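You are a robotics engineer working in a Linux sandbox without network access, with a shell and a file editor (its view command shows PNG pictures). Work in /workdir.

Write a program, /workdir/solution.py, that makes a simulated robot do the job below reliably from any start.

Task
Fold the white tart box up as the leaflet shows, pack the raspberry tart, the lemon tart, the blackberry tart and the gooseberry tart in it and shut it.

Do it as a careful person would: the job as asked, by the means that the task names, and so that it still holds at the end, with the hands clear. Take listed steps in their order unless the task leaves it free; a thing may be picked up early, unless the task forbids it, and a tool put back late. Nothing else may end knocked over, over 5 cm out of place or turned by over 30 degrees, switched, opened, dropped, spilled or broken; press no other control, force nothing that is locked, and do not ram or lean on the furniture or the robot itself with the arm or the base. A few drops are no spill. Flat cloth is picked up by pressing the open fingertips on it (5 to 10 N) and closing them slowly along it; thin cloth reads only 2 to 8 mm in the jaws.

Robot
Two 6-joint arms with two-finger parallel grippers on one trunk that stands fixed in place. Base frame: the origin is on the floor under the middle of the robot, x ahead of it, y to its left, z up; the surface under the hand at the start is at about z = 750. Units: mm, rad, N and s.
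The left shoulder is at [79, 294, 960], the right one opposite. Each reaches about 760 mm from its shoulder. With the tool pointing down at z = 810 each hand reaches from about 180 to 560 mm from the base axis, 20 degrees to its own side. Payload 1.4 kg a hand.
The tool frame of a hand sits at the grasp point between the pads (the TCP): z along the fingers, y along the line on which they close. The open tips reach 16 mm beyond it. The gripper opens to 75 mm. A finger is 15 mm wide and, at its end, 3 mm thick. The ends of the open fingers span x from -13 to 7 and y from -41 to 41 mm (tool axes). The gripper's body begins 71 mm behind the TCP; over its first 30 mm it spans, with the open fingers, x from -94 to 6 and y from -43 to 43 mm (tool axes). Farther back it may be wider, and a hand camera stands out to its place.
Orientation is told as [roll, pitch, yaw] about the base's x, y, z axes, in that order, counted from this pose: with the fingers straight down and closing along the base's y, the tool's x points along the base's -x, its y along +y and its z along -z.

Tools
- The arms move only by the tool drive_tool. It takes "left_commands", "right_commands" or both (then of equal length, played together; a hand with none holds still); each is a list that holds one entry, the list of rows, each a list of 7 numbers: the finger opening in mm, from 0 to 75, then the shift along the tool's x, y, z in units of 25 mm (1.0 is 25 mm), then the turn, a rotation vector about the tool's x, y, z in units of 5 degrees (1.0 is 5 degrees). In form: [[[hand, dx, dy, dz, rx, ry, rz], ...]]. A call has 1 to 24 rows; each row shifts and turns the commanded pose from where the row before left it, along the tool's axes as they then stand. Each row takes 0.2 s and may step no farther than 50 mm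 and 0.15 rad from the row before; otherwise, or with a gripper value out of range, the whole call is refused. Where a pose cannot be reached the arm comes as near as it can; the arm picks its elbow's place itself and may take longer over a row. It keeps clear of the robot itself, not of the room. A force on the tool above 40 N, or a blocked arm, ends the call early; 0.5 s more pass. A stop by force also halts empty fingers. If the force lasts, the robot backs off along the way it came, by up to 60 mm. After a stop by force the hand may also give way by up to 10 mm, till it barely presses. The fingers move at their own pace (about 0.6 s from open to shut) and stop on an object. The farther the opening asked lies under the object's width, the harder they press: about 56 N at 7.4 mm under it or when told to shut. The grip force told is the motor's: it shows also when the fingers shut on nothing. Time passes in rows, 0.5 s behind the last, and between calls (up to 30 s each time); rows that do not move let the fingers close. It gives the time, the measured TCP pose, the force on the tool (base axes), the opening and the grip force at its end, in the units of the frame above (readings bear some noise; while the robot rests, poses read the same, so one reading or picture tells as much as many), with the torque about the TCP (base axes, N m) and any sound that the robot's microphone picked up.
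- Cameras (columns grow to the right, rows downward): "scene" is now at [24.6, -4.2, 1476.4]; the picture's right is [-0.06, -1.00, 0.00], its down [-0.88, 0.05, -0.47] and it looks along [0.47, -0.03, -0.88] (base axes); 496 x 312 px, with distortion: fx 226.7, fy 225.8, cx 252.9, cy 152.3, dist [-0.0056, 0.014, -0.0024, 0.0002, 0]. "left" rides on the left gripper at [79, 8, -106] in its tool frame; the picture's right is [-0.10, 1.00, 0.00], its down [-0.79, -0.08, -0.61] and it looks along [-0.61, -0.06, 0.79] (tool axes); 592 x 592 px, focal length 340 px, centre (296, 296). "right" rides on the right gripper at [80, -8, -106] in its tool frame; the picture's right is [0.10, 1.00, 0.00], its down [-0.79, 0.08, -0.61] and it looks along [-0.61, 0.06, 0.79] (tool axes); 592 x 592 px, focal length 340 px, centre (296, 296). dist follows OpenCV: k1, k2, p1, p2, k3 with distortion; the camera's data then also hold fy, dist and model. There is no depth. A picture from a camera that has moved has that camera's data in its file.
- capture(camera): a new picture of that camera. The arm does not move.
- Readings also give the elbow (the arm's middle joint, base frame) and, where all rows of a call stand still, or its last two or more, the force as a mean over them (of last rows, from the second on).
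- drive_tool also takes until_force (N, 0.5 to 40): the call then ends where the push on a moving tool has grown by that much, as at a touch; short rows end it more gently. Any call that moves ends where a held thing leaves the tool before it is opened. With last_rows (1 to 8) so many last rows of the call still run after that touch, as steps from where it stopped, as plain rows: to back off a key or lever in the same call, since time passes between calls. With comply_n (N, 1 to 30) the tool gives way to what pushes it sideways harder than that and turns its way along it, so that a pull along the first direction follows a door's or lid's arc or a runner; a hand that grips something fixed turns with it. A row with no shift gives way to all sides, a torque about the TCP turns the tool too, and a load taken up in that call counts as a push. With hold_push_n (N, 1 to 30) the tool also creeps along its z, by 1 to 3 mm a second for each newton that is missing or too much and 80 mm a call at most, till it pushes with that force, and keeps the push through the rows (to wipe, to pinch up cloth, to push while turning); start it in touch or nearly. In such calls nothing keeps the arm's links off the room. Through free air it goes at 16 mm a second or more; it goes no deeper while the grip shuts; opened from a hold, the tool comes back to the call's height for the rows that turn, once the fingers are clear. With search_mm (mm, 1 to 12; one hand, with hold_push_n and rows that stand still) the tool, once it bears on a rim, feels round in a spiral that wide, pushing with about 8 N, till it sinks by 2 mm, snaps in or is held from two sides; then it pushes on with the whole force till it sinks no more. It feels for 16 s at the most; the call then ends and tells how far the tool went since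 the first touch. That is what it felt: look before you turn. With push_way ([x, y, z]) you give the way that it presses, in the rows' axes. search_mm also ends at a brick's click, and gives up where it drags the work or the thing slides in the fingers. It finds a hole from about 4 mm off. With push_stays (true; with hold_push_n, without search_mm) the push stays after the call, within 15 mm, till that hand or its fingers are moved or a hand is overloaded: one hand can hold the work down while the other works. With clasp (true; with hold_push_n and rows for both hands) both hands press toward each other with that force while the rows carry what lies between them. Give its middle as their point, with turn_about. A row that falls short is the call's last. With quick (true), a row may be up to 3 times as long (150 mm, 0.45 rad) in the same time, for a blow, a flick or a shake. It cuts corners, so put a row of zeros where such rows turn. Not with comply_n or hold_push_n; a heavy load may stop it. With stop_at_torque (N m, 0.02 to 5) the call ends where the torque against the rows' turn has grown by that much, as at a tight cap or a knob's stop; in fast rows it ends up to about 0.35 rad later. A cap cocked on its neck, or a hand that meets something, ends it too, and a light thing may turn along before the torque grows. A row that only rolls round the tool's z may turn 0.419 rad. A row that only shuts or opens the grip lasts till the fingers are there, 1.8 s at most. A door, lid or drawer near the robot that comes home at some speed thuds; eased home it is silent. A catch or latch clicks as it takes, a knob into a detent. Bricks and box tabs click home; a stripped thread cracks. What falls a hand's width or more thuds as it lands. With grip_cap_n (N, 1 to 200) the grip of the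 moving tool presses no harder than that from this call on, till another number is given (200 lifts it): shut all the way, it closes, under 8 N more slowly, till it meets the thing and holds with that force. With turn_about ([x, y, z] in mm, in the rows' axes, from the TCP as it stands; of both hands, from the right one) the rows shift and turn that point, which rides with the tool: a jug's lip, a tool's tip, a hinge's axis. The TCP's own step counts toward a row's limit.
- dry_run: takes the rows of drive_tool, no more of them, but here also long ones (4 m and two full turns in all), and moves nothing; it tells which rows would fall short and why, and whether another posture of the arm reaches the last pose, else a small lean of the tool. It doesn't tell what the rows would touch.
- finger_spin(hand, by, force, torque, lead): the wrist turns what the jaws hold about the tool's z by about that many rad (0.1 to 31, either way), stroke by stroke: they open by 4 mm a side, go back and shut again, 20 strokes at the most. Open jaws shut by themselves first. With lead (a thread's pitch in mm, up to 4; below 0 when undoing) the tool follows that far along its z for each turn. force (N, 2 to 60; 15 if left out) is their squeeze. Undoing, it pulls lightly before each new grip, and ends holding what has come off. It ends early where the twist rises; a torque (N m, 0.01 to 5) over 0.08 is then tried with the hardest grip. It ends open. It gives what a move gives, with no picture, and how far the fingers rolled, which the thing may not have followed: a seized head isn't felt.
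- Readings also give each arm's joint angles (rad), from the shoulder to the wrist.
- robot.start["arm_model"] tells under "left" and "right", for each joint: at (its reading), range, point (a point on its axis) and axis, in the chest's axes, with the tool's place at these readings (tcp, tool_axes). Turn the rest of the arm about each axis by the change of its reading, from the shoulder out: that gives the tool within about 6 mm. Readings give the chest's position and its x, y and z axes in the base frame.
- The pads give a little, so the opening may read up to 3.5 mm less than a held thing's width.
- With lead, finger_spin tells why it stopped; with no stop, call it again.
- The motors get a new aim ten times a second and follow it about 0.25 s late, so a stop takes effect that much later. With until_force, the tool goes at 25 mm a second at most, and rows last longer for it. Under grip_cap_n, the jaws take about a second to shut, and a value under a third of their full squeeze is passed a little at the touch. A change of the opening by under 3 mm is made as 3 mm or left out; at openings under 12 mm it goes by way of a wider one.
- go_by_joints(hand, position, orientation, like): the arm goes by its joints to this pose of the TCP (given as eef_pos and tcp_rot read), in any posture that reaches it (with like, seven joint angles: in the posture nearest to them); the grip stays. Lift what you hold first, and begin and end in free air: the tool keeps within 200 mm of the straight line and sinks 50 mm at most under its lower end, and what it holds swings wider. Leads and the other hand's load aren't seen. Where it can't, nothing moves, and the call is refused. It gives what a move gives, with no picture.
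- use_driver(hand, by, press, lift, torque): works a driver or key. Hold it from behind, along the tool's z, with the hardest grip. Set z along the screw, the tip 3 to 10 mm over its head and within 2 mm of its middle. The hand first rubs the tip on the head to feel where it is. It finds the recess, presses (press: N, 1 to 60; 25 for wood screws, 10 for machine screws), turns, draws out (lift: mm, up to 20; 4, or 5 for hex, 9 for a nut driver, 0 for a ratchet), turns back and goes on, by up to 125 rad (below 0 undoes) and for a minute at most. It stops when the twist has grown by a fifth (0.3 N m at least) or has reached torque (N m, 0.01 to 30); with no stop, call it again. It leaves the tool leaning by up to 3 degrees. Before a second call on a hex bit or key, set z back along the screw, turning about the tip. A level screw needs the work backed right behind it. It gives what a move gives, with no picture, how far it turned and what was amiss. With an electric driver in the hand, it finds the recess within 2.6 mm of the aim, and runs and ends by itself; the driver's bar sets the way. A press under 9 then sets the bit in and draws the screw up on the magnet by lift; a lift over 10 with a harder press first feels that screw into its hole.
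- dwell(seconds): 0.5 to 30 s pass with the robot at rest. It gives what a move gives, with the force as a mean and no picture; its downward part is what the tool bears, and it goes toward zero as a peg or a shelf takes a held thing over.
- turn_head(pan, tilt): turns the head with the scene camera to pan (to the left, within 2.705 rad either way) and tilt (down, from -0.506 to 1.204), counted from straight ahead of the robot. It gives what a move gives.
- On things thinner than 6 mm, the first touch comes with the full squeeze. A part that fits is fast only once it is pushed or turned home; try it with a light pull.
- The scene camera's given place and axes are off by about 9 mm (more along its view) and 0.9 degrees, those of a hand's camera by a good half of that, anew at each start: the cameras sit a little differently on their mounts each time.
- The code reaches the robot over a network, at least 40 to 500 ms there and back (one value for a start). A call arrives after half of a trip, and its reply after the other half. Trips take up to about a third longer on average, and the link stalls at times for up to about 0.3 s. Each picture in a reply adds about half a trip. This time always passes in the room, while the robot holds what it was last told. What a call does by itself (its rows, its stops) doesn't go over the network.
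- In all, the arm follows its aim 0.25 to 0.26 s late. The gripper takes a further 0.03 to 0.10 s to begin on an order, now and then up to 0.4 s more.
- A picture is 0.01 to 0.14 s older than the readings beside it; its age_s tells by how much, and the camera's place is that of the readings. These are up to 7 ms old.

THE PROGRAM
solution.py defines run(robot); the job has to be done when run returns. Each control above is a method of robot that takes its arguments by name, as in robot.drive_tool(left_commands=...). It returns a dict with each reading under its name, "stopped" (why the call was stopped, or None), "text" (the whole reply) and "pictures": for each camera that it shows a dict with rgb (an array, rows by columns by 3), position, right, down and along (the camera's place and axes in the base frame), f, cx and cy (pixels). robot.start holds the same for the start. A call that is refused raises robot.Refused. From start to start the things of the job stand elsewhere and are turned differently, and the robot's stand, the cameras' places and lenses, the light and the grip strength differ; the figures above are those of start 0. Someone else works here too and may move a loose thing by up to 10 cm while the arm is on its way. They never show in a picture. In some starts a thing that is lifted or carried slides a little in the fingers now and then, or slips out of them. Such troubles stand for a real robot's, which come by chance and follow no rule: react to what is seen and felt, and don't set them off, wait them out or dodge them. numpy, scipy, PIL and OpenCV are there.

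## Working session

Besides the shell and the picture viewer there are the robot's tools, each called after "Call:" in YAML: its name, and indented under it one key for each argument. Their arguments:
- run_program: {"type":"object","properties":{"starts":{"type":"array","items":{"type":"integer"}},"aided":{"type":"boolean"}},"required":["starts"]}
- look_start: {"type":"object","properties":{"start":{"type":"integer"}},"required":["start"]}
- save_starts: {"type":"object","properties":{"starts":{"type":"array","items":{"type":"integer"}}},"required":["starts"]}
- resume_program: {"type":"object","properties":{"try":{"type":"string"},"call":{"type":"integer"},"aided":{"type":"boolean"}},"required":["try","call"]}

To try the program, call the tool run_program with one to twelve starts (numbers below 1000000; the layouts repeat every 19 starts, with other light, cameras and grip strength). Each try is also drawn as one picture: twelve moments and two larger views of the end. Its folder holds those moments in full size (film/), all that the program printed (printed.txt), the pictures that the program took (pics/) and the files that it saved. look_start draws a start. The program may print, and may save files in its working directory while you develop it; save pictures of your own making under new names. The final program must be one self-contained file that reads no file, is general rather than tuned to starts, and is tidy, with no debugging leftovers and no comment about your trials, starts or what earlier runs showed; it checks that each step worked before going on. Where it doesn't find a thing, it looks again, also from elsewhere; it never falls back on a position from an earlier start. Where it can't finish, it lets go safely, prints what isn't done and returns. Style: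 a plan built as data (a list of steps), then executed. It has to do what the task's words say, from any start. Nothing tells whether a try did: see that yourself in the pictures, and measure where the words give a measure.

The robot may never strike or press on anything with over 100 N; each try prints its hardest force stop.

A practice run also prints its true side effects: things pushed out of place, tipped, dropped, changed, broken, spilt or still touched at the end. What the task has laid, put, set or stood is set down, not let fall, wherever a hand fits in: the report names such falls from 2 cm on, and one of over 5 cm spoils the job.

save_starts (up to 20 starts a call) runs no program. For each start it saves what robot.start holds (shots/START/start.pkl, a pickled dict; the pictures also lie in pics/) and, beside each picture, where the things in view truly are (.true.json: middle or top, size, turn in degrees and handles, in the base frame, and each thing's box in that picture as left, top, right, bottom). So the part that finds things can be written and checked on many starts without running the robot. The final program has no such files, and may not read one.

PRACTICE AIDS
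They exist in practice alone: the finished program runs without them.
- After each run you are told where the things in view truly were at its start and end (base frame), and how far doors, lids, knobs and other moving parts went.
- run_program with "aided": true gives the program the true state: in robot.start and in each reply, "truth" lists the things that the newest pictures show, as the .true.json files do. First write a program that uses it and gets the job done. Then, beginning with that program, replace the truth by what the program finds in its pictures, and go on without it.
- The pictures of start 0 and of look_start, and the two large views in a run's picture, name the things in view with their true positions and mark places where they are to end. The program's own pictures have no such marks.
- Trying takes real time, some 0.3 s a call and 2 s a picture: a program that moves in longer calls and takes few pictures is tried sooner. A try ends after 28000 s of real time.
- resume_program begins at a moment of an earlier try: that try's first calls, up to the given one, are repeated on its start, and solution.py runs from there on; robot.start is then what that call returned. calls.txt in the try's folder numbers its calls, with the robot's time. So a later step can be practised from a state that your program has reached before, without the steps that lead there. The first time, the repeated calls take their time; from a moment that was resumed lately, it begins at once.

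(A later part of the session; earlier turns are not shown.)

Call:
run_program:
  starts: [3003,3005,3007,3009,3011,3013,3014,3015,3016,3018,3020,3021]

```text
start 3003: the program ran to its end; ended at 2011 s after 761 calls; force stops 1, the hardest at 47 N; side effects: none; picture: runs/138_start3003/film.png
truly, at the start (base frame, mm): white tart box middle [386.0, -235.0, 751.0], turned -152.0 degrees; raspberry tart middle [450.0, 44.0, 763.0], turned 65.0 degrees; white tart box inside top [387.0, -237.0, 753.0], turned -152.0 degrees; lemon tart middle [486.0, 122.0, 763.0], turned 65.0 degrees; blackberry tart middle [372.0, 80.0, 763.0], turned 65.0 degrees; gooseberry tart middle [408.0, 158.0, 763.0], turned 65.0 degrees; white tart box front wall middle [331.0, -133.0, 751.0], turned to -0.0 degrees (shut 90.0, open 0.0); white tart box wall top middle [318.0, -108.0, 751.0], turned to -0.0 degrees (shut 90.0, open 0.0); white tart box inner wall middle [305.0, -84.0, 751.0], turned to 0.0 degrees (shut 90.0, open 0.0); white tart box right front ear middle [233.0, -184.0, 751.0], turned to -0.0 degrees (shut 90.0, open 0.0); small baking sheet middle [429.0, 101.0, 755.0], turned 65.0 degrees; white tart box left front ear middle [429.0, -79.0, 751.0], turned to -0.0 degrees (shut 90.0, open 0.0); white tart box right side middle [288.0, -288.0, 751.0], turned to 0.0 degrees (shut 90.0, open 0.0); white tart box left side middle [484.0, -183.0, 751.0], turned to 0.0 degrees (shut 90.0, open 0.0); white tart box back wall middle [441.0, -338.0, 751.0], turned to -0.0 degrees (shut 90.0, open 0.0); white tart box right back ear middle [343.0, -390.0, 751.0], turned to 0.0 degrees (shut 90.0, open 0.0)
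truly, at the end (base frame, mm): white tart box middle [380.0, -140.0, 751.0], turned 178.0 degrees; raspberry tart middle [413.0, -173.0, 762.0], turned 65.0 degrees; white tart box inside top [380.0, -142.0, 753.0], turned 178.0 degrees; lemon tart middle [348.0, -183.0, 762.0], turned 96.0 degrees; blackberry tart middle [414.0, -111.0, 762.0], turned 80.0 degrees; gooseberry tart middle [350.0, -117.0, 762.0], turned 63.0 degrees; white tart box right back ear middle [319.0, -227.0, 775.0], turned to 89.5 degrees (shut 90.0, open 0.0); white tart box back wall middle [377.0, -233.0, 776.0], turned to 87.5 degrees (shut 90.0, open 0.0); white tart box right lid wing middle [300.0, -142.0, 779.0], turned to 97.2 degrees (shut 90.0, open 0.0); white tart box right side middle [294.0, -138.0, 776.0], turned to 91.1 degrees (shut 90.0, open 0.0); white tart box left back ear middle [436.0, -231.0, 776.0], turned to 89.5 degrees (shut 90.0, open 0.0); white tart box lid middle [380.0, -147.0, 798.0], turned to 93.8 degrees (shut 90.0, open 0.0); small baking sheet middle [429.0, 101.0, 755.0], turned 65.0 degrees; white tart box left lid wing middle [460.0, -147.0, 779.0], turned to 97.4 degrees (shut 90.0, open 0.0); white tart box left side middle [466.0, -143.0, 776.0], turned to 90.4 degrees (shut 90.0, open 0.0); white tart box right front ear middle [326.0, -50.0, 775.0], turned to 89.6 degrees (shut 90.0, open 0.0)
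truly, parts that move: white tart box front wall turns from 90 (shut) to 0 (open) degrees: -0 at the start, -1.9 to 90.6 on the way, 89.5 at the end; white tart box wall top turns from 90 (shut) to 0 (open) degrees: -0 at the start, -0.1 to 113.2 on the way, 79.9 at the end; white tart box inner wall turns from 90 (shut) to 0 (open) degrees: 0 at the start, 0 to 110.4 on the way, 99.1 at the end; white tart box right front ear turns from 90 (shut) to 0 (open) degrees: -0 at the start, -27.8 to 138.3 on the way, 89.6 at the end; white tart box left front ear turns from 90 (shut) to 0 (open) degrees: -0 at the start, -31.7 to 134.5 on the way, 89.6 at the end; white tart box right side turns from 90 (shut) to 0 (open) degrees: 0 at the start, 0 to 147.9 on the way, 91.1 at the end; white tart box left side turns from 90 (shut) to 0 (open) degrees: 0 at the start, 0 to 149.1 on the way, 90.4 at the end; white tart box back wall turns from 90 (shut) to 0 (open) degrees: -0 at the start, -2.1 to 90.5 on the way, 87.5 at the end
stand one side up: the side wall does not stay up
stand one side up: stopped in row 9 (right hand): the force on the tool passed its limit at 47 N (the readings are from after the stop); the commanded pose is now the measured one
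fold the flap in: the box is not where it should be
fold the flap in: the box is not where it should be
The box is folded, packed and shut.

start 3005: the program ran to its end; ended at 1652 s after 549 calls; force stops 0; side effects: none; picture: runs/138_start3005/film.png
truly, at the start (base frame, mm): white tart box middle [463.0, -73.0, 751.0], turned 161.0 degrees; raspberry tart middle [415.0, 320.0, 763.0], turned -170.0 degrees; white tart box inside top [463.0, -75.0, 753.0], turned 161.0 degrees; lemon tart middle [331.0, 304.0, 763.0], turned -170.0 degrees; blackberry tart middle [431.0, 235.0, 763.0], turned -170.0 degrees; gooseberry tart middle [346.0, 219.0, 763.0], turned -170.0 degrees; white tart box right side middle [359.0, -36.0, 751.0], turned to 0.0 degrees (shut 90.0, open 0.0); white tart box right back ear middle [320.0, -146.0, 751.0], turned to 0.0 degrees (shut 90.0, open 0.0); small baking sheet middle [381.0, 270.0, 755.0], turned -170.0 degrees; white tart box right front ear middle [398.0, 74.0, 751.0], turned to -0.0 degrees (shut 90.0, open 0.0); white tart box back wall middle [425.0, -183.0, 751.0], turned to -0.0 degrees (shut 90.0, open 0.0); white tart box right lid wing middle [291.0, -257.0, 751.0], turned to 0.0 degrees (shut 90.0, open 0.0); white tart box front wall middle [502.0, 36.0, 751.0], turned to -0.0 degrees (shut 90.0, open 0.0); white tart box lid middle [388.0, -288.0, 751.0], turned to 0.0 degrees (shut 90.0, open 0.0); white tart box wall top middle [511.0, 63.0, 751.0], turned to -0.0 degrees (shut 90.0, open 0.0); white tart box inner wall middle [521.0, 88.0, 751.0], turned to 0.0 degrees (shut 90.0, open 0.0)
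truly, at the end (base frame, mm): white tart box middle [445.0, -112.0, 751.0], turned 171.0 degrees; raspberry tart middle [469.0, -153.0, 762.0], turned -170.0 degrees; white tart box inside top [444.0, -114.0, 753.0], turned 171.0 degrees; lemon tart middle [407.0, -147.0, 762.0], turned -170.0 degrees; blackberry tart middle [486.0, -83.0, 762.0], turned 160.0 degrees; gooseberry tart middle [417.0, -79.0, 762.0], turned 160.0 degrees; small baking sheet middle [381.0, 270.0, 755.0], turned -170.0 degrees; white tart box right back ear middle [372.0, -190.0, 776.0], turned to 89.5 degrees (shut 90.0, open 0.0); white tart box back wall middle [430.0, -204.0, 776.0], turned to 87.6 degrees (shut 90.0, open 0.0); white tart box left back ear middle [488.0, -209.0, 776.0], turned to 89.5 degrees (shut 90.0, open 0.0); white tart box right lid wing middle [366.0, -104.0, 778.0], turned to 97.9 degrees (shut 90.0, open 0.0); white tart box right side middle [360.0, -98.0, 776.0], turned to 90.8 degrees (shut 90.0, open 0.0); white tart box lid middle [443.0, -119.0, 797.0], turned to 94.6 degrees (shut 90.0, open 0.0); white tart box left lid wing middle [522.0, -130.0, 778.0], turned to 97.4 degrees (shut 90.0, open 0.0); white tart box left side middle [530.0, -126.0, 776.0], turned to 90.9 degrees (shut 90.0, open 0.0); white tart box right front ear middle [403.0, -16.0, 776.0], turned to 89.6 degrees (shut 90.0, open 0.0)
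truly, parts that move: white tart box right side turns from 90 (shut) to 0 (open) degrees: 0 at the start, 0 to 147.8 on the way, 90.8 at the end; white tart box right back ear turns from 90 (shut) to 0 (open) degrees: 0 at the start, -27.8 to 148.8 on the way, 89.5 at the end; white tart box right front ear turns from 90 (shut) to 0 (open) degrees: -0 at the start, -27.8 to 138.6 on the way, 89.6 at the end; white tart box back wall turns from 90 (shut) to 0 (open) degrees: -0 at the start, -2.4 to 90.5 on the way, 87.6 at the end; white tart box right lid wing turns from 90 (shut) to 0 (open) degrees: 0 at the start, 0 to 165.5 on the way, 97.9 at the end; white tart box front wall turns from 90 (shut) to 0 (open) degrees: -0 at the start, -3.7 to 90.6 on the way, 89.5 at the end; white tart box lid turns from 90 (shut) to 0 (open) degrees: 0 at the start, -3.2 to 94.6 on the way, 94.6 at the end; white tart box wall top turns from 90 (shut) to 0 (open) degrees: -0 at the start, -0.2 to 113 on the way, 80.9 at the end
fold the flap in: the box is not where it should be
The box is folded, packed and shut.

start 3007: the program ran to its end; ended at 1676 s after 639 calls; force stops 1, the hardest at 40 N; side effects: none; picture: runs/138_start3007/film.png
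truly, at the start (base frame, mm): white tart box middle [442.0, -164.0, 751.0], turned 163.0 degrees; raspberry tart middle [537.0, 98.0, 763.0], turned 66.0 degrees; white tart box inside top [442.0, -166.0, 753.0], turned 163.0 degrees; lemon tart middle [571.0, 177.0, 763.0], turned 66.0 degrees; blackberry tart middle [458.0, 132.0, 763.0], turned 66.0 degrees; gooseberry tart middle [492.0, 211.0, 763.0], turned 66.0 degrees; white tart box right side middle [336.0, -132.0, 751.0], turned to 0.0 degrees (shut 90.0, open 0.0); white tart box right back ear middle [302.0, -242.0, 751.0], turned to 0.0 degrees (shut 90.0, open 0.0); white tart box right front ear middle [371.0, -19.0, 751.0], turned to -0.0 degrees (shut 90.0, open 0.0); small baking sheet middle [515.0, 155.0, 755.0], turned 66.0 degrees; white tart box back wall middle [408.0, -275.0, 751.0], turned to -0.0 degrees (shut 90.0, open 0.0); white tart box front wall middle [477.0, -53.0, 751.0], turned to -0.0 degrees (shut 90.0, open 0.0); white tart box wall top middle [485.0, -26.0, 751.0], turned to -0.0 degrees (shut 90.0, open 0.0); white tart box right lid wing middle [278.0, -355.0, 751.0], turned to 0.0 degrees (shut 90.0, open 0.0); white tart box inner wall middle [493.0, 0.0, 751.0], turned to 0.0 degrees (shut 90.0, open 0.0); white tart box left side middle [549.0, -197.0, 751.0], turned to 0.0 degrees (shut 90.0, open 0.0)
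truly, at the end (base frame, mm): white tart box middle [410.0, -96.0, 751.0], turned 179.0 degrees; raspberry tart middle [448.0, -138.0, 762.0], turned 83.0 degrees; white tart box inside top [410.0, -98.0, 753.0], turned 179.0 degrees; lemon tart middle [381.0, -120.0, 762.0], turned 65.0 degrees; blackberry tart middle [437.0, -66.0, 762.0], turned -24.0 degrees; gooseberry tart middle [375.0, -58.0, 762.0], turned 82.0 degrees; white tart box right back ear middle [350.0, -184.0, 775.0], turned to 89.5 degrees (shut 90.0, open 0.0); white tart box back wall middle [409.0, -189.0, 776.0], turned to 87.6 degrees (shut 90.0, open 0.0); white tart box left back ear middle [468.0, -185.0, 776.0], turned to 89.5 degrees (shut 90.0, open 0.0); white tart box right lid wing middle [330.0, -100.0, 779.0], turned to 97.0 degrees (shut 90.0, open 0.0); white tart box right side middle [324.0, -95.0, 776.0], turned to 91.3 degrees (shut 90.0, open 0.0); white tart box lid middle [410.0, -103.0, 798.0], turned to 93.9 degrees (shut 90.0, open 0.0); white tart box left lid wing middle [489.0, -102.0, 779.0], turned to 97.0 degrees (shut 90.0, open 0.0); white tart box left side middle [496.0, -97.0, 776.0], turned to 89.5 degrees (shut 90.0, open 0.0); small baking sheet middle [515.0, 155.0, 755.0], turned 66.0 degrees; white tart box right front ear middle [354.0, -7.0, 775.0], turned to 89.6 degrees (shut 90.0, open 0.0)
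truly, parts that move: white tart box right side turns from 90 (shut) to 0 (open) degrees: 0 at the start, 0 to 147.5 on the way, 91.3 at the end; white tart box right back ear turns from 90 (shut) to 0 (open) degrees: 0 at the start, -27.8 to 148.5 on the way, 89.5 at the end; white tart box right front ear turns from 90 (shut) to 0 (open) degrees: -0 at the start, -27.3 to 138.1 on the way, 89.6 at the end; white tart box back wall turns from 90 (shut) to 0 (open) degrees: -0 at the start, -2.2 to 90.9 on the way, 87.6 at the end; white tart box front wall turns from 90 (shut) to 0 (open) degrees: -0 at the start, -1.4 to 90.6 on the way, 89.5 at the end; white tart box wall top turns from 90 (shut) to 0 (open) degrees: -0 at the start, -0.2 to 113.1 on the way, 80.6 at the end; white tart box right lid wing turns from 90 (shut) to 0 (open) degrees: 0 at the start, 0 to 162.5 on the way, 97 at the end; white tart box inner wall turns from 90 (shut) to 0 (open) degrees: 0 at the start, 0 to 108.3 on the way, 98.4 at the end
pack the lemon tart: the lemon tart has moved
The box is folded, packed and shut.

start 3009: the program ran to its end; ended at 1485 s after 561 calls; force stops 0; side effects: none; picture: runs/138_start3009/film.png
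truly, at the start (base frame, mm): white tart box middle [378.0, -173.0, 751.0], turned -153.0 degrees; raspberry tart middle [341.0, 102.0, 763.0], turned 66.0 degrees; white tart box inside top [379.0, -175.0, 753.0], turned -153.0 degrees; lemon tart middle [376.0, 181.0, 763.0], turned 66.0 degrees; blackberry tart middle [262.0, 137.0, 763.0], turned 66.0 degrees; gooseberry tart middle [297.0, 216.0, 763.0], turned 66.0 degrees; white tart box front wall middle [325.0, -69.0, 751.0], turned to -0.0 degrees (shut 90.0, open 0.0); white tart box wall top middle [313.0, -45.0, 751.0], turned to -0.0 degrees (shut 90.0, open 0.0); white tart box inner wall middle [300.0, -20.0, 751.0], turned to 0.0 degrees (shut 90.0, open 0.0); white tart box right front ear middle [226.0, -119.0, 751.0], turned to -0.0 degrees (shut 90.0, open 0.0); white tart box left front ear middle [424.0, -18.0, 751.0], turned to -0.0 degrees (shut 90.0, open 0.0); white tart box right side middle [279.0, -223.0, 751.0], turned to 0.0 degrees (shut 90.0, open 0.0); small baking sheet middle [319.0, 159.0, 755.0], turned 66.0 degrees; white tart box left side middle [477.0, -123.0, 751.0], turned to 0.0 degrees (shut 90.0, open 0.0); white tart box back wall middle [431.0, -277.0, 751.0], turned to -0.0 degrees (shut 90.0, open 0.0); white tart box right back ear middle [332.0, -327.0, 751.0], turned to 0.0 degrees (shut 90.0, open 0.0)
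truly, at the end (base frame, mm): white tart box middle [421.0, -127.0, 751.0], turned 169.0 degrees; raspberry tart middle [443.0, -173.0, 762.0], turned 67.0 degrees; white tart box inside top [421.0, -129.0, 753.0], turned 169.0 degrees; lemon tart middle [374.0, -160.0, 762.0], turned 67.0 degrees; blackberry tart middle [455.0, -101.0, 762.0], turned 63.0 degrees; gooseberry tart middle [394.0, -102.0, 762.0], turned 83.0 degrees; white tart box right back ear middle [347.0, -203.0, 775.0], turned to 89.5 degrees (shut 90.0, open 0.0); white tart box back wall middle [403.0, -218.0, 776.0], turned to 87.6 degrees (shut 90.0, open 0.0); small baking sheet middle [320.0, 159.0, 755.0], turned 66.0 degrees; white tart box left back ear middle [462.0, -225.0, 775.0], turned to 89.5 degrees (shut 90.0, open 0.0); white tart box right lid wing middle [342.0, -116.0, 778.0], turned to 97.9 degrees (shut 90.0, open 0.0); white tart box right side middle [337.0, -111.0, 776.0], turned to 91.2 degrees (shut 90.0, open 0.0); white tart box lid middle [420.0, -134.0, 797.0], turned to 94.6 degrees (shut 90.0, open 0.0); white tart box left lid wing middle [498.0, -146.0, 778.0], turned to 99.5 degrees (shut 90.0, open 0.0); white tart box left side middle [505.0, -143.0, 776.0], turned to 91.4 degrees (shut 90.0, open 0.0); white tart box right front ear middle [382.0, -29.0, 775.0], turned to 89.6 degrees (shut 90.0, open 0.0)
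truly, parts that move: white tart box front wall turns from 90 (shut) to 0 (open) degrees: -0 at the start, -1.5 to 90.5 on the way, 89.5 at the end; white tart box wall top turns from 90 (shut) to 0 (open) degrees: -0 at the start, -0.2 to 105.6 on the way, 80.6 at the end; white tart box inner wall turns from 90 (shut) to 0 (open) degrees: 0 at the start, 0 to 110.5 on the way, 98.7 at the end; white tart box right front ear turns from 90 (shut) to 0 (open) degrees: -0 at the start, -27.8 to 139.1 on the way, 89.6 at the end; white tart box left front ear turns from 90 (shut) to 0 (open) degrees: -0 at the start, -36.5 to 140.2 on the way, 89.6 at the end; white tart box right side turns from 90 (shut) to 0 (open) degrees: 0 at the start, 0 to 148 on the way, 91.2 at the end; white tart box left side turns from 90 (shut) to 0 (open) degrees: 0 at the start, 0 to 150.2 on the way, 91.4 at the end; white tart box back wall turns from 90 (shut) to 0 (open) degrees: -0 at the start, -2.1 to 90.5 on the way, 87.6 at the end
The box is folded, packed and shut.

start 3011: the program ran to its end; ended at 1649 s after 555 calls; force stops 0; side effects: none; picture: runs/138_start3011/film.png
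truly, at the start (base frame, mm): white tart box middle [456.0, -169.0, 751.0], turned -167.0 degrees; raspberry tart middle [504.0, 133.0, 763.0], turned 88.0 degrees; white tart box inside top [456.0, -171.0, 753.0], turned -167.0 degrees; lemon tart middle [508.0, 219.0, 763.0], turned 88.0 degrees; blackberry tart middle [419.0, 136.0, 763.0], turned 88.0 degrees; gooseberry tart middle [422.0, 222.0, 763.0], turned 88.0 degrees; white tart box right front ear middle [321.0, -80.0, 751.0], turned to -0.0 degrees (shut 90.0, open 0.0); white tart box front wall middle [429.0, -56.0, 751.0], turned to -0.0 degrees (shut 90.0, open 0.0); white tart box wall top middle [423.0, -29.0, 751.0], turned to -0.0 degrees (shut 90.0, open 0.0); white tart box inner wall middle [417.0, -2.0, 751.0], turned to 0.0 degrees (shut 90.0, open 0.0); white tart box right side middle [348.0, -195.0, 751.0], turned to 0.0 degrees (shut 90.0, open 0.0); white tart box left front ear middle [537.0, -29.0, 751.0], turned to -0.0 degrees (shut 90.0, open 0.0); white tart box right back ear middle [374.0, -307.0, 751.0], turned to 0.0 degrees (shut 90.0, open 0.0); white tart box left side middle [564.0, -144.0, 751.0], turned to 0.0 degrees (shut 90.0, open 0.0); white tart box back wall middle [483.0, -282.0, 751.0], turned to -0.0 degrees (shut 90.0, open 0.0); small baking sheet middle [463.0, 178.0, 755.0], turned 88.0 degrees
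truly, at the end (base frame, mm): white tart box middle [355.0, -87.0, 751.0], turned -176.0 degrees; raspberry tart middle [392.0, -116.0, 762.0], turned 103.0 degrees; white tart box inside top [355.0, -89.0, 753.0], turned -176.0 degrees; lemon tart middle [324.0, -123.0, 762.0], turned 88.0 degrees; blackberry tart middle [388.0, -53.0, 762.0], turned 88.0 degrees; gooseberry tart middle [321.0, -62.0, 762.0], turned 88.0 degrees; white tart box right back ear middle [302.0, -179.0, 776.0], turned to 89.5 degrees (shut 90.0, open 0.0); white tart box back wall middle [361.0, -179.0, 776.0], turned to 87.6 degrees (shut 90.0, open 0.0); white tart box left back ear middle [420.0, -171.0, 776.0], turned to 89.4 degrees (shut 90.0, open 0.0); small baking sheet middle [463.0, 178.0, 755.0], turned 88.0 degrees; white tart box right lid wing middle [276.0, -96.0, 778.0], turned to 97.9 degrees (shut 90.0, open 0.0); white tart box right side middle [269.0, -92.0, 776.0], turned to 90.2 degrees (shut 90.0, open 0.0); white tart box lid middle [356.0, -94.0, 797.0], turned to 94.6 degrees (shut 90.0, open 0.0); white tart box wall top middle [350.0, 1.0, 801.0], turned to 81.2 degrees (shut 90.0, open 0.0); white tart box left lid wing middle [434.0, -86.0, 778.0], turned to 99.2 degrees (shut 90.0, open 0.0); white tart box right front ear middle [293.0, -2.0, 776.0], turned to 89.6 degrees (shut 90.0, open 0.0)
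truly, parts that move: white tart box right front ear turns from 90 (shut) to 0 (open) degrees: -0 at the start, -27.8 to 138.9 on the way, 89.6 at the end; white tart box front wall turns from 90 (shut) to 0 (open) degrees: -0 at the start, -1.7 to 90.6 on the way, 89.5 at the end; white tart box wall top turns from 90 (shut) to 0 (open) degrees: -0 at the start, -0.2 to 113.5 on the way, 81.2 at the end; white tart box inner wall turns from 90 (shut) to 0 (open) degrees: 0 at the start, 0 to 108.7 on the way, 98.5 at the end; white tart box right side turns from 90 (shut) to 0 (open) degrees: 0 at the start, 0 to 147.9 on the way, 90.2 at the end; white tart box left front ear turns from 90 (shut) to 0 (open) degrees: -0 at the start, -37.3 to 140.5 on the way, 89.6 at the end; white tart box right back ear turns from 90 (shut) to 0 (open) degrees: 0 at the start, -27.8 to 150 on the way, 89.5 at the end; white tart box left side turns from 90 (shut) to 0 (open) degrees: 0 at the start, 0 to 150.4 on the way, 89.7 at the end
The box is folded, packed and shut.

start 3013: the program ran to its end; ended at 1579 s after 581 calls; force stops 1, the hardest at 40 N; side effects: none; picture: runs/138_start3013/film.png
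truly, at the start (base frame, mm): white tart box middle [360.0, -307.0, 751.0], turned 162.0 degrees; raspberry tart middle [509.0, 110.0, 763.0], turned -177.0 degrees; white tart box inside top [360.0, -309.0, 753.0], turned 162.0 degrees; lemon tart middle [423.0, 105.0, 763.0], turned -177.0 degrees; blackberry tart middle [513.0, 24.0, 763.0], turned -177.0 degrees; gooseberry tart middle [427.0, 19.0, 763.0], turned -177.0 degrees; white tart box right front ear middle [291.0, -161.0, 751.0], turned to -0.0 degrees (shut 90.0, open 0.0); white tart box front wall middle [396.0, -196.0, 751.0], turned to -0.0 degrees (shut 90.0, open 0.0); white tart box right side middle [255.0, -273.0, 751.0], turned to 0.0 degrees (shut 90.0, open 0.0); white tart box wall top middle [404.0, -170.0, 751.0], turned to -0.0 degrees (shut 90.0, open 0.0); white tart box inner wall middle [413.0, -144.0, 751.0], turned to 0.0 degrees (shut 90.0, open 0.0); small baking sheet middle [468.0, 65.0, 755.0], turned -177.0 degrees; white tart box left front ear middle [502.0, -229.0, 751.0], turned to -0.0 degrees (shut 90.0, open 0.0); white tart box left side middle [466.0, -341.0, 751.0], turned to 0.0 degrees (shut 90.0, open 0.0); white tart box right back ear middle [220.0, -383.0, 751.0], turned to 0.0 degrees (shut 90.0, open 0.0); white tart box back wall middle [325.0, -418.0, 751.0], turned to -0.0 degrees (shut 90.0, open 0.0)
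truly, at the end (base frame, mm): white tart box middle [352.0, -145.0, 751.0], turned -179.0 degrees; raspberry tart middle [389.0, -183.0, 762.0], turned -176.0 degrees; white tart box inside top [352.0, -147.0, 753.0], turned -179.0 degrees; white tart box right back ear middle [295.0, -234.0, 775.0], turned to 89.5 degrees (shut 90.0, open 0.0); white tart box back wall middle [353.0, -238.0, 776.0], turned to 87.6 degrees (shut 90.0, open 0.0); white tart box left back ear middle [412.0, -233.0, 775.0], turned to 89.5 degrees (shut 90.0, open 0.0); white tart box right lid wing middle [273.0, -150.0, 779.0], turned to 97.8 degrees (shut 90.0, open 0.0); white tart box right side middle [266.0, -146.0, 776.0], turned to 91.5 degrees (shut 90.0, open 0.0); white tart box lid middle [352.0, -152.0, 798.0], turned to 94.1 degrees (shut 90.0, open 0.0); white tart box left lid wing middle [431.0, -148.0, 779.0], turned to 99.0 degrees (shut 90.0, open 0.0); white tart box left side middle [438.0, -144.0, 776.0], turned to 91.5 degrees (shut 90.0, open 0.0); white tart box wall top middle [351.0, -56.0, 801.0], turned to 80.4 degrees (shut 90.0, open 0.0); white tart box lid flap middle [351.0, -65.0, 775.0], turned to 85.7 degrees (shut 90.0, open 0.0); white tart box inner wall middle [351.0, -60.0, 777.0], turned to 98.7 degrees (shut 90.0, open 0.0); white tart box front wall middle [351.0, -53.0, 776.0], turned to 89.5 degrees (shut 90.0, open 0.0); small baking sheet middle [468.0, 65.0, 755.0], turned -177.0 degrees
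truly, parts that move: white tart box right front ear turns from 90 (shut) to 0 (open) degrees: -0 at the start, -27.8 to 139.9 on the way, 89.6 at the end; white tart box front wall turns from 90 (shut) to 0 (open) degrees: -0 at the start, -2.4 to 90.5 on the way, 89.5 at the end; white tart box right side turns from 90 (shut) to 0 (open) degrees: 0 at the start, 0 to 148 on the way, 91.5 at the end; white tart box wall top turns from 90 (shut) to 0 (open) degrees: -0 at the start, -0.2 to 110.4 on the way, 80.4 at the end; white tart box inner wall turns from 90 (shut) to 0 (open) degrees: 0 at the start, 0 to 110.6 on the way, 98.7 at the end; white tart box left front ear turns from 90 (shut) to 0 (open) degrees: -0 at the start, -37.7 to 139.4 on the way, 89.6 at the end; white tart box left side turns from 90 (shut) to 0 (open) degrees: 0 at the start, 0 to 150.5 on the way, 91.5 at the end; white tart box right back ear turns from 90 (shut) to 0 (open) degrees: 0 at the start, -27.8 to 148.9 on the way, 89.5 at the end
stand one side up: stopped in row 21 (right hand): the force on the tool passed its limit at 40 N (the readings are from after the stop); the commanded pose is now the measured one
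The box is folded, packed and shut.

start 3014: the program ran to its end; ended at 1424 s after 545 calls; force stops 0; side effects: none; picture: runs/138_start3014/film.png
truly, at the start (base frame, mm): white tart box middle [417.0, -142.0, 751.0], turned 159.0 degrees; raspberry tart middle [462.0, 159.0, 763.0], turned 96.0 degrees; lemon tart middle [452.0, 244.0, 763.0], turned 96.0 degrees; blackberry tart middle [376.0, 149.0, 763.0], turned 96.0 degrees; gooseberry tart middle [367.0, 235.0, 763.0], turned 96.0 degrees; small baking sheet middle [414.0, 197.0, 755.0], turned 96.0 degrees; white tart box right side middle [313.0, -102.0, 751.0], turned to 0.0 degrees (shut 90.0, open 0.0); white tart box right front ear middle [355.0, 8.0, 751.0], turned to -0.0 degrees (shut 90.0, open 0.0); white tart box right back ear middle [272.0, -210.0, 751.0], turned to 0.0 degrees (shut 90.0, open 0.0); white tart box front wall middle [459.0, -33.0, 751.0], turned to -0.0 degrees (shut 90.0, open 0.0); white tart box wall top middle [469.0, -7.0, 751.0], turned to -0.0 degrees (shut 90.0, open 0.0); white tart box inner wall middle [478.0, 19.0, 751.0], turned to 0.0 degrees (shut 90.0, open 0.0); white tart box back wall middle [376.0, -250.0, 751.0], turned to -0.0 degrees (shut 90.0, open 0.0); white tart box right lid wing middle [240.0, -321.0, 751.0], turned to 0.0 degrees (shut 90.0, open 0.0); white tart box left side middle [521.0, -181.0, 751.0], turned to 0.0 degrees (shut 90.0, open 0.0); white tart box left front ear middle [563.0, -71.0, 751.0], turned to -0.0 degrees (shut 90.0, open 0.0)
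truly, at the end (base frame, mm): white tart box middle [401.0, -142.0, 751.0], turned 171.0 degrees; raspberry tart middle [428.0, -190.0, 762.0], turned 95.0 degrees; white tart box inside top [401.0, -144.0, 753.0], turned 171.0 degrees; lemon tart middle [367.0, -179.0, 762.0], turned 97.0 degrees; blackberry tart middle [435.0, -115.0, 762.0], turned 81.0 degrees; gooseberry tart middle [378.0, -107.0, 762.0], turned 95.0 degrees; white tart box right back ear middle [330.0, -220.0, 776.0], turned to 89.5 degrees (shut 90.0, open 0.0); white tart box back wall middle [387.0, -233.0, 776.0], turned to 87.6 degrees (shut 90.0, open 0.0); small baking sheet middle [414.0, 197.0, 755.0], turned 96.0 degrees; white tart box left back ear middle [445.0, -238.0, 775.0], turned to 89.5 degrees (shut 90.0, open 0.0); white tart box right lid wing middle [322.0, -134.0, 779.0], turned to 98.2 degrees (shut 90.0, open 0.0); white tart box right side middle [316.0, -129.0, 776.0], turned to 90.7 degrees (shut 90.0, open 0.0); white tart box lid middle [400.0, -149.0, 798.0], turned to 93.9 degrees (shut 90.0, open 0.0); white tart box left lid wing middle [479.0, -159.0, 779.0], turned to 98.5 degrees (shut 90.0, open 0.0); white tart box left side middle [486.0, -155.0, 776.0], turned to 91.5 degrees (shut 90.0, open 0.0); white tart box right front ear middle [359.0, -46.0, 776.0], turned to 89.6 degrees (shut 90.0, open 0.0)
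truly, parts that move: white tart box right side turns from 90 (shut) to 0 (open) degrees: 0 at the start, 0 to 148.2 on the way, 90.7 at the end; white tart box right front ear turns from 90 (shut) to 0 (open) degrees: -0 at the start, -27.8 to 138.9 on the way, 89.6 at the end; white tart box right back ear turns from 90 (shut) to 0 (open) degrees: 0 at the start, -28.1 to 148.8 on the way, 89.5 at the end; white tart box front wall turns from 90 (shut) to 0 (open) degrees: -0 at the start, -1.7 to 90.6 on the way, 89.5 at the end; white tart box wall top turns from 90 (shut) to 0 (open) degrees: -0 at the start, -0.2 to 110 on the way, 80 at the end; white tart box inner wall turns from 90 (shut) to 0 (open) degrees: 0 at the start, 0 to 108 on the way, 99 at the end; white tart box back wall turns from 90 (shut) to 0 (open) degrees: -0 at the start, -2.1 to 90.5 on the way, 87.6 at the end; white tart box right lid wing turns from 90 (shut) to 0 (open) degrees: 0 at the start, 0 to 168.6 on the way, 98.2 at the end
The box is folded, packed and shut.

start 3015: the program ran to its end; ended at 1808 s after 672 calls; force stops 0; side effects: none; picture: runs/138_start3015/film.png
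truly, at the start (base frame, mm): white tart box middle [407.0, -90.0, 751.0], turned -174.0 degrees; raspberry tart middle [389.0, 283.0, 763.0], turned -57.0 degrees; white tart box inside top [407.0, -92.0, 753.0], turned -174.0 degrees; lemon tart middle [436.0, 210.0, 763.0], turned -57.0 degrees; blackberry tart middle [462.0, 329.0, 763.0], turned -57.0 degrees; gooseberry tart middle [508.0, 256.0, 763.0], turned -57.0 degrees; white tart box right front ear middle [285.0, 16.0, 751.0], turned to -0.0 degrees (shut 90.0, open 0.0); white tart box right side middle [296.0, -101.0, 751.0], turned to 0.0 degrees (shut 90.0, open 0.0); white tart box front wall middle [396.0, 26.0, 751.0], turned to -0.0 degrees (shut 90.0, open 0.0); white tart box wall top middle [393.0, 53.0, 751.0], turned to -0.0 degrees (shut 90.0, open 0.0); white tart box inner wall middle [390.0, 81.0, 751.0], turned to 0.0 degrees (shut 90.0, open 0.0); small baking sheet middle [449.0, 270.0, 755.0], turned -57.0 degrees; white tart box right back ear middle [308.0, -216.0, 751.0], turned to 0.0 degrees (shut 90.0, open 0.0); white tart box back wall middle [418.0, -206.0, 751.0], turned to -0.0 degrees (shut 90.0, open 0.0); white tart box left front ear middle [506.0, 38.0, 751.0], turned to -0.0 degrees (shut 90.0, open 0.0); white tart box left side middle [518.0, -79.0, 751.0], turned to 0.0 degrees (shut 90.0, open 0.0)
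truly, at the end (base frame, mm): white tart box middle [386.0, -102.0, 751.0], turned -177.0 degrees; raspberry tart middle [420.0, -134.0, 762.0], turned -88.0 degrees; white tart box inside top [386.0, -103.0, 753.0], turned -177.0 degrees; lemon tart middle [355.0, -138.0, 762.0], turned -45.0 degrees; blackberry tart middle [414.0, -60.0, 762.0], turned -59.0 degrees; gooseberry tart middle [351.0, -73.0, 762.0], turned -74.0 degrees; white tart box right back ear middle [333.0, -193.0, 775.0], turned to 89.5 degrees (shut 90.0, open 0.0); white tart box back wall middle [392.0, -194.0, 776.0], turned to 87.6 degrees (shut 90.0, open 0.0); small baking sheet middle [449.0, 270.0, 755.0], turned -57.0 degrees; white tart box right lid wing middle [307.0, -111.0, 779.0], turned to 97.3 degrees (shut 90.0, open 0.0); white tart box left back ear middle [450.0, -186.0, 775.0], turned to 89.5 degrees (shut 90.0, open 0.0); white tart box right side middle [300.0, -107.0, 776.0], turned to 91.1 degrees (shut 90.0, open 0.0); white tart box lid middle [386.0, -109.0, 798.0], turned to 94.1 degrees (shut 90.0, open 0.0); white tart box left lid wing middle [466.0, -101.0, 779.0], turned to 98.0 degrees (shut 90.0, open 0.0); white tart box left side middle [472.0, -97.0, 776.0], turned to 91.2 degrees (shut 90.0, open 0.0); white tart box right front ear middle [324.0, -17.0, 775.0], turned to 89.6 degrees (shut 90.0, open 0.0)
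truly, parts that move: white tart box right front ear turns from 90 (shut) to 0 (open) degrees: -0 at the start, -27.8 to 140 on the way, 89.6 at the end; white tart box right side turns from 90 (shut) to 0 (open) degrees: 0 at the start, 0 to 148 on the way, 91.1 at the end; white tart box front wall turns from 90 (shut) to 0 (open) degrees: -0 at the start, -2.9 to 90.5 on the way, 89.5 at the end; white tart box wall top turns from 90 (shut) to 0 (open) degrees: -0 at the start, -0.4 to 114.3 on the way, 80.5 at the end; white tart box inner wall turns from 90 (shut) to 0 (open) degrees: 0 at the start, 0 to 110.5 on the way, 98.8 at the end; white tart box right back ear turns from 90 (shut) to 0 (open) degrees: 0 at the start, -27.8 to 148.4 on the way, 89.5 at the end; white tart box back wall turns from 90 (shut) to 0 (open) degrees: -0 at the start, -2 to 90.8 on the way, 87.6 at the end; white tart box left front ear turns from 90 (shut) to 0 (open) degrees: -0 at the start, -42.6 to 137.2 on the way, 89.6 at the end
The box is folded, packed and shut.

start 3016: the program ran to its end; ended at 1682 s after 616 calls; force stops 0; side effects: none; picture: runs/138_start3016/film.png
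truly, at the start (base frame, mm): white tart box middle [350.0, -206.0, 751.0], turned 161.0 degrees; raspberry tart middle [378.0, 179.0, 763.0], turned -114.0 degrees; white tart box inside top [349.0, -208.0, 753.0], turned 161.0 degrees; lemon tart middle [343.0, 100.0, 763.0], turned -114.0 degrees; blackberry tart middle [456.0, 145.0, 763.0], turned -114.0 degrees; gooseberry tart middle [422.0, 66.0, 763.0], turned -114.0 degrees; white tart box right front ear middle [284.0, -59.0, 751.0], turned to -0.0 degrees (shut 90.0, open 0.0); white tart box front wall middle [388.0, -96.0, 751.0], turned to -0.0 degrees (shut 90.0, open 0.0); small baking sheet middle [400.0, 123.0, 755.0], turned -114.0 degrees; white tart box wall top middle [397.0, -70.0, 751.0], turned to -0.0 degrees (shut 90.0, open 0.0); white tart box right side middle [245.0, -170.0, 751.0], turned to 0.0 degrees (shut 90.0, open 0.0); white tart box inner wall middle [406.0, -44.0, 751.0], turned to 0.0 degrees (shut 90.0, open 0.0); white tart box left front ear middle [493.0, -131.0, 751.0], turned to -0.0 degrees (shut 90.0, open 0.0); white tart box left side middle [455.0, -242.0, 751.0], turned to 0.0 degrees (shut 90.0, open 0.0); white tart box right back ear middle [207.0, -279.0, 751.0], turned to 0.0 degrees (shut 90.0, open 0.0); white tart box back wall middle [312.0, -316.0, 751.0], turned to -0.0 degrees (shut 90.0, open 0.0)
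truly, at the end (base frame, mm): white tart box middle [386.0, -127.0, 751.0], turned -179.0 degrees; raspberry tart middle [417.0, -165.0, 762.0], turned -124.0 degrees; white tart box inside top [386.0, -129.0, 753.0], turned -179.0 degrees; lemon tart middle [347.0, -168.0, 762.0], turned -114.0 degrees; blackberry tart middle [414.0, -101.0, 762.0], turned -82.0 degrees; white tart box right back ear middle [328.0, -216.0, 776.0], turned to 89.5 degrees (shut 90.0, open 0.0); white tart box back wall middle [387.0, -220.0, 776.0], turned to 87.6 degrees (shut 90.0, open 0.0); white tart box right lid wing middle [307.0, -133.0, 778.0], turned to 97.7 degrees (shut 90.0, open 0.0); white tart box right side middle [300.0, -128.0, 776.0], turned to 90.2 degrees (shut 90.0, open 0.0); white tart box left back ear middle [446.0, -215.0, 775.0], turned to 89.5 degrees (shut 90.0, open 0.0); white tart box lid middle [386.0, -134.0, 797.0], turned to 94.6 degrees (shut 90.0, open 0.0); small baking sheet middle [400.0, 123.0, 755.0], turned -114.0 degrees; white tart box left side middle [472.0, -127.0, 776.0], turned to 91.5 degrees (shut 90.0, open 0.0); white tart box wall top middle [385.0, -39.0, 801.0], turned to 80.7 degrees (shut 90.0, open 0.0); white tart box lid flap middle [386.0, -47.0, 774.0], turned to 85.2 degrees (shut 90.0, open 0.0); white tart box inner wall middle [385.0, -43.0, 777.0], turned to 98.4 degrees (shut 90.0, open 0.0)
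truly, parts that move: white tart box right front ear turns from 90 (shut) to 0 (open) degrees: -0 at the start, -28 to 136.5 on the way, 89.6 at the end; white tart box front wall turns from 90 (shut) to 0 (open) degrees: -0 at the start, -1.8 to 90.6 on the way, 89.5 at the end; white tart box wall top turns from 90 (shut) to 0 (open) degrees: -0 at the start, -0.2 to 110.9 on the way, 80.7 at the end; white tart box right side turns from 90 (shut) to 0 (open) degrees: 0 at the start, 0 to 148.3 on the way, 90.2 at the end; white tart box inner wall turns from 90 (shut) to 0 (open) degrees: 0 at the start, 0 to 110.5 on the way, 98.4 at the end; white tart box left front ear turns from 90 (shut) to 0 (open) degrees: -0 at the start, -38.6 to 139.8 on the way, 89.6 at the end; white tart box left side turns from 90 (shut) to 0 (open) degrees: 0 at the start, 0 to 150.7 on the way, 91.5 at the end; white tart box right back ear turns from 90 (shut) to 0 (open) degrees: 0 at the start, -28.6 to 148.8 on the way, 89.5 at the end
turn the four ears in: the box is not where it should be
turn the four ears in: the box is not where it should be
The box is folded, packed and shut.

start 3018: the program ran to its end; ended at 1534 s after 581 calls; force stops 0; side effects: none; picture: runs/138_start3018/film.png
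truly, at the start (base frame, mm): white tart box middle [296.0, -219.0, 751.0], turned 164.0 degrees; raspberry tart middle [491.0, 167.0, 763.0], turned -167.0 degrees; white tart box inside top [296.0, -220.0, 753.0], turned 164.0 degrees; lemon tart middle [407.0, 148.0, 763.0], turned -167.0 degrees; blackberry tart middle [511.0, 84.0, 763.0], turned -167.0 degrees; gooseberry tart middle [427.0, 64.0, 763.0], turned -167.0 degrees; white tart box front wall middle [327.0, -107.0, 751.0], turned to -0.0 degrees (shut 90.0, open 0.0); white tart box wall top middle [335.0, -80.0, 751.0], turned to -0.0 degrees (shut 90.0, open 0.0); white tart box inner wall middle [342.0, -53.0, 751.0], turned to 0.0 degrees (shut 90.0, open 0.0); white tart box right front ear middle [221.0, -76.0, 751.0], turned to -0.0 degrees (shut 90.0, open 0.0); white tart box left front ear middle [435.0, -135.0, 751.0], turned to -0.0 degrees (shut 90.0, open 0.0); white tart box right side middle [189.0, -189.0, 751.0], turned to 0.0 degrees (shut 90.0, open 0.0); small baking sheet middle [459.0, 116.0, 755.0], turned -167.0 degrees; white tart box left side middle [403.0, -248.0, 751.0], turned to 0.0 degrees (shut 90.0, open 0.0); white tart box back wall middle [265.0, -331.0, 751.0], turned to -0.0 degrees (shut 90.0, open 0.0); white tart box left back ear middle [372.0, -360.0, 751.0], turned to 0.0 degrees (shut 90.0, open 0.0)
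truly, at the end (base frame, mm): white tart box middle [409.0, -155.0, 751.0], turned -179.0 degrees; raspberry tart middle [446.0, -197.0, 762.0], turned -175.0 degrees; white tart box inside top [409.0, -157.0, 753.0], turned -179.0 degrees; lemon tart middle [383.0, -194.0, 762.0], turned 172.0 degrees; blackberry tart middle [445.0, -119.0, 762.0], turned -174.0 degrees; gooseberry tart middle [375.0, -123.0, 762.0], turned 171.0 degrees; white tart box right back ear middle [350.0, -244.0, 776.0], turned to 89.4 degrees (shut 90.0, open 0.0); white tart box back wall middle [410.0, -248.0, 776.0], turned to 87.6 degrees (shut 90.0, open 0.0); white tart box right lid wing middle [329.0, -160.0, 779.0], turned to 97.1 degrees (shut 90.0, open 0.0); white tart box right side middle [322.0, -156.0, 776.0], turned to 89.8 degrees (shut 90.0, open 0.0); white tart box left back ear middle [469.0, -243.0, 776.0], turned to 89.5 degrees (shut 90.0, open 0.0); white tart box lid middle [409.0, -162.0, 798.0], turned to 94.0 degrees (shut 90.0, open 0.0); white tart box left lid wing middle [488.0, -159.0, 779.0], turned to 98.6 degrees (shut 90.0, open 0.0); white tart box right front ear middle [351.0, -68.0, 776.0], turned to 89.6 degrees (shut 90.0, open 0.0); white tart box left side middle [495.0, -155.0, 776.0], turned to 89.5 degrees (shut 90.0, open 0.0); white tart box wall top middle [408.0, -67.0, 801.0], turned to 80.1 degrees (shut 90.0, open 0.0)
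truly, parts that move: white tart box front wall turns from 90 (shut) to 0 (open) degrees: -0 at the start, -1.1 to 90.5 on the way, 89.5 at the end; white tart box wall top turns from 90 (shut) to 0 (open) degrees: -0 at the start, -0.2 to 102.3 on the way, 80.1 at the end; white tart box inner wall turns from 90 (shut) to 0 (open) degrees: 0 at the start, 0 to 110.6 on the way, 99 at the end; white tart box right front ear turns from 90 (shut) to 0 (open) degrees: -0 at the start, -27.8 to 139.1 on the way, 89.6 at the end; white tart box left front ear turns from 90 (shut) to 0 (open) degrees: -0 at the start, -37.5 to 139.2 on the way, 89.6 at the end; white tart box right side turns from 90 (shut) to 0 (open) degrees: 0 at the start, 0 to 147.9 on the way, 89.8 at the end; white tart box left side turns from 90 (shut) to 0 (open) degrees: 0 at the start, 0 to 150.4 on the way, 89.5 at the end; white tart box back wall turns from 90 (shut) to 0 (open) degrees: -0 at the start, -2.1 to 90.5 on the way, 87.6 at the end
fold the flap in: the flap is not in the jaws
The box is folded, packed and shut.

start 3020: the program ran to its end; ended at 1651 s after 604 calls; force stops 0; side effects: none; picture: runs/138_start3020/film.png
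truly, at the start (base frame, mm): white tart box middle [332.0, -243.0, 751.0], turned 168.0 degrees; raspberry tart middle [230.0, 67.0, 763.0], turned -16.0 degrees; white tart box inside top [332.0, -245.0, 753.0], turned 168.0 degrees; lemon tart middle [313.0, 44.0, 763.0], turned -16.0 degrees; blackberry tart middle [253.0, 150.0, 763.0], turned -16.0 degrees; gooseberry tart middle [336.0, 127.0, 763.0], turned -16.0 degrees; small baking sheet middle [283.0, 97.0, 755.0], turned -16.0 degrees; white tart box front wall middle [356.0, -129.0, 751.0], turned to -0.0 degrees (shut 90.0, open 0.0); white tart box wall top middle [362.0, -102.0, 751.0], turned to -0.0 degrees (shut 90.0, open 0.0); white tart box right side middle [224.0, -220.0, 751.0], turned to 0.0 degrees (shut 90.0, open 0.0); white tart box left side middle [441.0, -266.0, 751.0], turned to 0.0 degrees (shut 90.0, open 0.0); white tart box inner wall middle [367.0, -75.0, 751.0], turned to 0.0 degrees (shut 90.0, open 0.0); white tart box right front ear middle [248.0, -105.0, 751.0], turned to -0.0 degrees (shut 90.0, open 0.0); white tart box left front ear middle [465.0, -151.0, 751.0], turned to -0.0 degrees (shut 90.0, open 0.0); white tart box back wall middle [309.0, -357.0, 751.0], turned to -0.0 degrees (shut 90.0, open 0.0); white tart box right back ear middle [200.0, -334.0, 751.0], turned to 0.0 degrees (shut 90.0, open 0.0)
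truly, at the end (base frame, mm): white tart box middle [404.0, -135.0, 751.0], turned 179.0 degrees; white tart box inside top [404.0, -137.0, 753.0], turned 179.0 degrees; lemon tart middle [371.0, -170.0, 762.0], turned 1.0 degrees; white tart box right back ear middle [343.0, -222.0, 776.0], turned to 89.8 degrees (shut 90.0, open 0.0); white tart box back wall middle [402.0, -228.0, 776.0], turned to 87.6 degrees (shut 90.0, open 0.0); white tart box right lid wing middle [324.0, -137.0, 779.0], turned to 97.9 degrees (shut 90.0, open 0.0); white tart box right side middle [317.0, -133.0, 776.0], turned to 89.5 degrees (shut 90.0, open 0.0); white tart box left back ear middle [460.0, -225.0, 776.0], turned to 89.5 degrees (shut 90.0, open 0.0); white tart box lid middle [404.0, -142.0, 798.0], turned to 94.2 degrees (shut 90.0, open 0.0); small baking sheet middle [283.0, 97.0, 755.0], turned -16.0 degrees; white tart box left side middle [490.0, -137.0, 776.0], turned to 90.4 degrees (shut 90.0, open 0.0); white tart box right front ear middle [348.0, -45.0, 776.0], turned to 89.6 degrees (shut 90.0, open 0.0); white tart box wall top middle [406.0, -46.0, 801.0], turned to 80.3 degrees (shut 90.0, open 0.0); white tart box lid flap middle [406.0, -55.0, 775.0], turned to 85.5 degrees (shut 90.0, open 0.0); white tart box inner wall middle [406.0, -50.0, 778.0], turned to 98.9 degrees (shut 90.0, open 0.0); white tart box front wall middle [406.0, -43.0, 776.0], turned to 89.5 degrees (shut 90.0, open 0.0)
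truly, parts that move: white tart box front wall turns from 90 (shut) to 0 (open) degrees: -0 at the start, -3.7 to 90.6 on the way, 89.5 at the end; white tart box wall top turns from 90 (shut) to 0 (open) degrees: -0 at the start, -0.1 to 111.6 on the way, 80.3 at the end; white tart box right side turns from 90 (shut) to 0 (open) degrees: 0 at the start, 0 to 147.8 on the way, 89.5 at the end; white tart box left side turns from 90 (shut) to 0 (open) degrees: 0 at the start, 0 to 149.8 on the way, 90.4 at the end; white tart box inner wall turns from 90 (shut) to 0 (open) degrees: 0 at the start, 0 to 108 on the way, 98.9 at the end; white tart box right front ear turns from 90 (shut) to 0 (open) degrees: -0 at the start, -27.8 to 138.8 on the way, 89.6 at the end; white tart box left front ear turns from 90 (shut) to 0 (open) degrees: -0 at the start, -35 to 140.4 on the way, 89.6 at the end; white tart box back wall turns from 90 (shut) to 0 (open) degrees: -0 at the start, -2.1 to 90.5 on the way, 87.6 at the end
pack the blackberry tart: the box is not where it should be
The box is folded, packed and shut.

start 3021: the program ran to its end; ended at 1451 s after 553 calls; force stops 1, the hardest at 40 N; side effects: none; picture: runs/138_start3021/film.png
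truly, at the start (base frame, mm): white tart box middle [444.0, -156.0, 751.0], turned 166.0 degrees; raspberry tart middle [341.0, 183.0, 763.0], turned -32.0 degrees; white tart box inside top [444.0, -158.0, 753.0], turned 166.0 degrees; lemon tart middle [415.0, 138.0, 763.0], turned -32.0 degrees; blackberry tart middle [386.0, 256.0, 763.0], turned -32.0 degrees; gooseberry tart middle [460.0, 211.0, 763.0], turned -32.0 degrees; white tart box right side middle [336.0, -129.0, 751.0], turned to 0.0 degrees (shut 90.0, open 0.0); white tart box right back ear middle [309.0, -242.0, 751.0], turned to 0.0 degrees (shut 90.0, open 0.0); white tart box right front ear middle [365.0, -16.0, 751.0], turned to -0.0 degrees (shut 90.0, open 0.0); white tart box back wall middle [416.0, -269.0, 751.0], turned to -0.0 degrees (shut 90.0, open 0.0); white tart box front wall middle [472.0, -44.0, 751.0], turned to -0.0 degrees (shut 90.0, open 0.0); white tart box wall top middle [479.0, -17.0, 751.0], turned to -0.0 degrees (shut 90.0, open 0.0); white tart box right lid wing middle [290.0, -356.0, 751.0], turned to 0.0 degrees (shut 90.0, open 0.0); white tart box inner wall middle [486.0, 10.0, 751.0], turned to 0.0 degrees (shut 90.0, open 0.0); white tart box left side middle [552.0, -183.0, 751.0], turned to 0.0 degrees (shut 90.0, open 0.0); white tart box lid middle [389.0, -377.0, 751.0], turned to 0.0 degrees (shut 90.0, open 0.0)
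truly, at the end (base frame, mm): white tart box middle [405.0, -120.0, 751.0], turned 171.0 degrees; raspberry tart middle [424.0, -169.0, 762.0], turned -33.0 degrees; white tart box inside top [405.0, -122.0, 753.0], turned 171.0 degrees; lemon tart middle [367.0, -156.0, 762.0], turned 13.0 degrees; blackberry tart middle [443.0, -99.0, 762.0], turned -18.0 degrees; gooseberry tart middle [372.0, -83.0, 762.0], turned -124.0 degrees; white tart box right back ear middle [333.0, -198.0, 776.0], turned to 89.4 degrees (shut 90.0, open 0.0); white tart box back wall middle [391.0, -212.0, 776.0], turned to 87.6 degrees (shut 90.0, open 0.0); white tart box left back ear middle [449.0, -217.0, 775.0], turned to 89.5 degrees (shut 90.0, open 0.0); small baking sheet middle [400.0, 198.0, 755.0], turned -32.0 degrees; white tart box right lid wing middle [326.0, -112.0, 778.0], turned to 97.8 degrees (shut 90.0, open 0.0); white tart box right side middle [320.0, -107.0, 776.0], turned to 89.8 degrees (shut 90.0, open 0.0); white tart box lid middle [404.0, -127.0, 797.0], turned to 94.6 degrees (shut 90.0, open 0.0); white tart box left lid wing middle [483.0, -137.0, 778.0], turned to 98.2 degrees (shut 90.0, open 0.0); white tart box left side middle [490.0, -134.0, 776.0], turned to 91.2 degrees (shut 90.0, open 0.0); white tart box right front ear middle [363.0, -24.0, 776.0], turned to 89.6 degrees (shut 90.0, open 0.0)
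truly, parts that move: white tart box right side turns from 90 (shut) to 0 (open) degrees: 0 at the start, 0 to 147.7 on the way, 89.8 at the end; white tart box right back ear turns from 90 (shut) to 0 (open) degrees: 0 at the start, -27.8 to 148.6 on the way, 89.4 at the end; white tart box right front ear turns from 90 (shut) to 0 (open) degrees: -0 at the start, -27.8 to 138.3 on the way, 89.6 at the end; white tart box back wall turns from 90 (shut) to 0 (open) degrees: -0 at the start, -2.1 to 90.5 on the way, 87.6 at the end; white tart box front wall turns from 90 (shut) to 0 (open) degrees: -0 at the start, -3.1 to 90.5 on the way, 89.5 at the end; white tart box wall top turns from 90 (shut) to 0 (open) degrees: -0 at the start, -0.1 to 104.2 on the way, 80.1 at the end; white tart box right lid wing turns from 90 (shut) to 0 (open) degrees: 0 at the start, 0 to 166.8 on the way, 97.8 at the end; white tart box inner wall turns from 90 (shut) to 0 (open) degrees: 0 at the start, 0 to 110.4 on the way, 99 at the end
stand the other side up: stopped in row 3 (right hand): the force on the tool passed its limit at 40 N (the readings are from after the stop); the commanded pose is now the measured one
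The box is folded, packed and shut.
```

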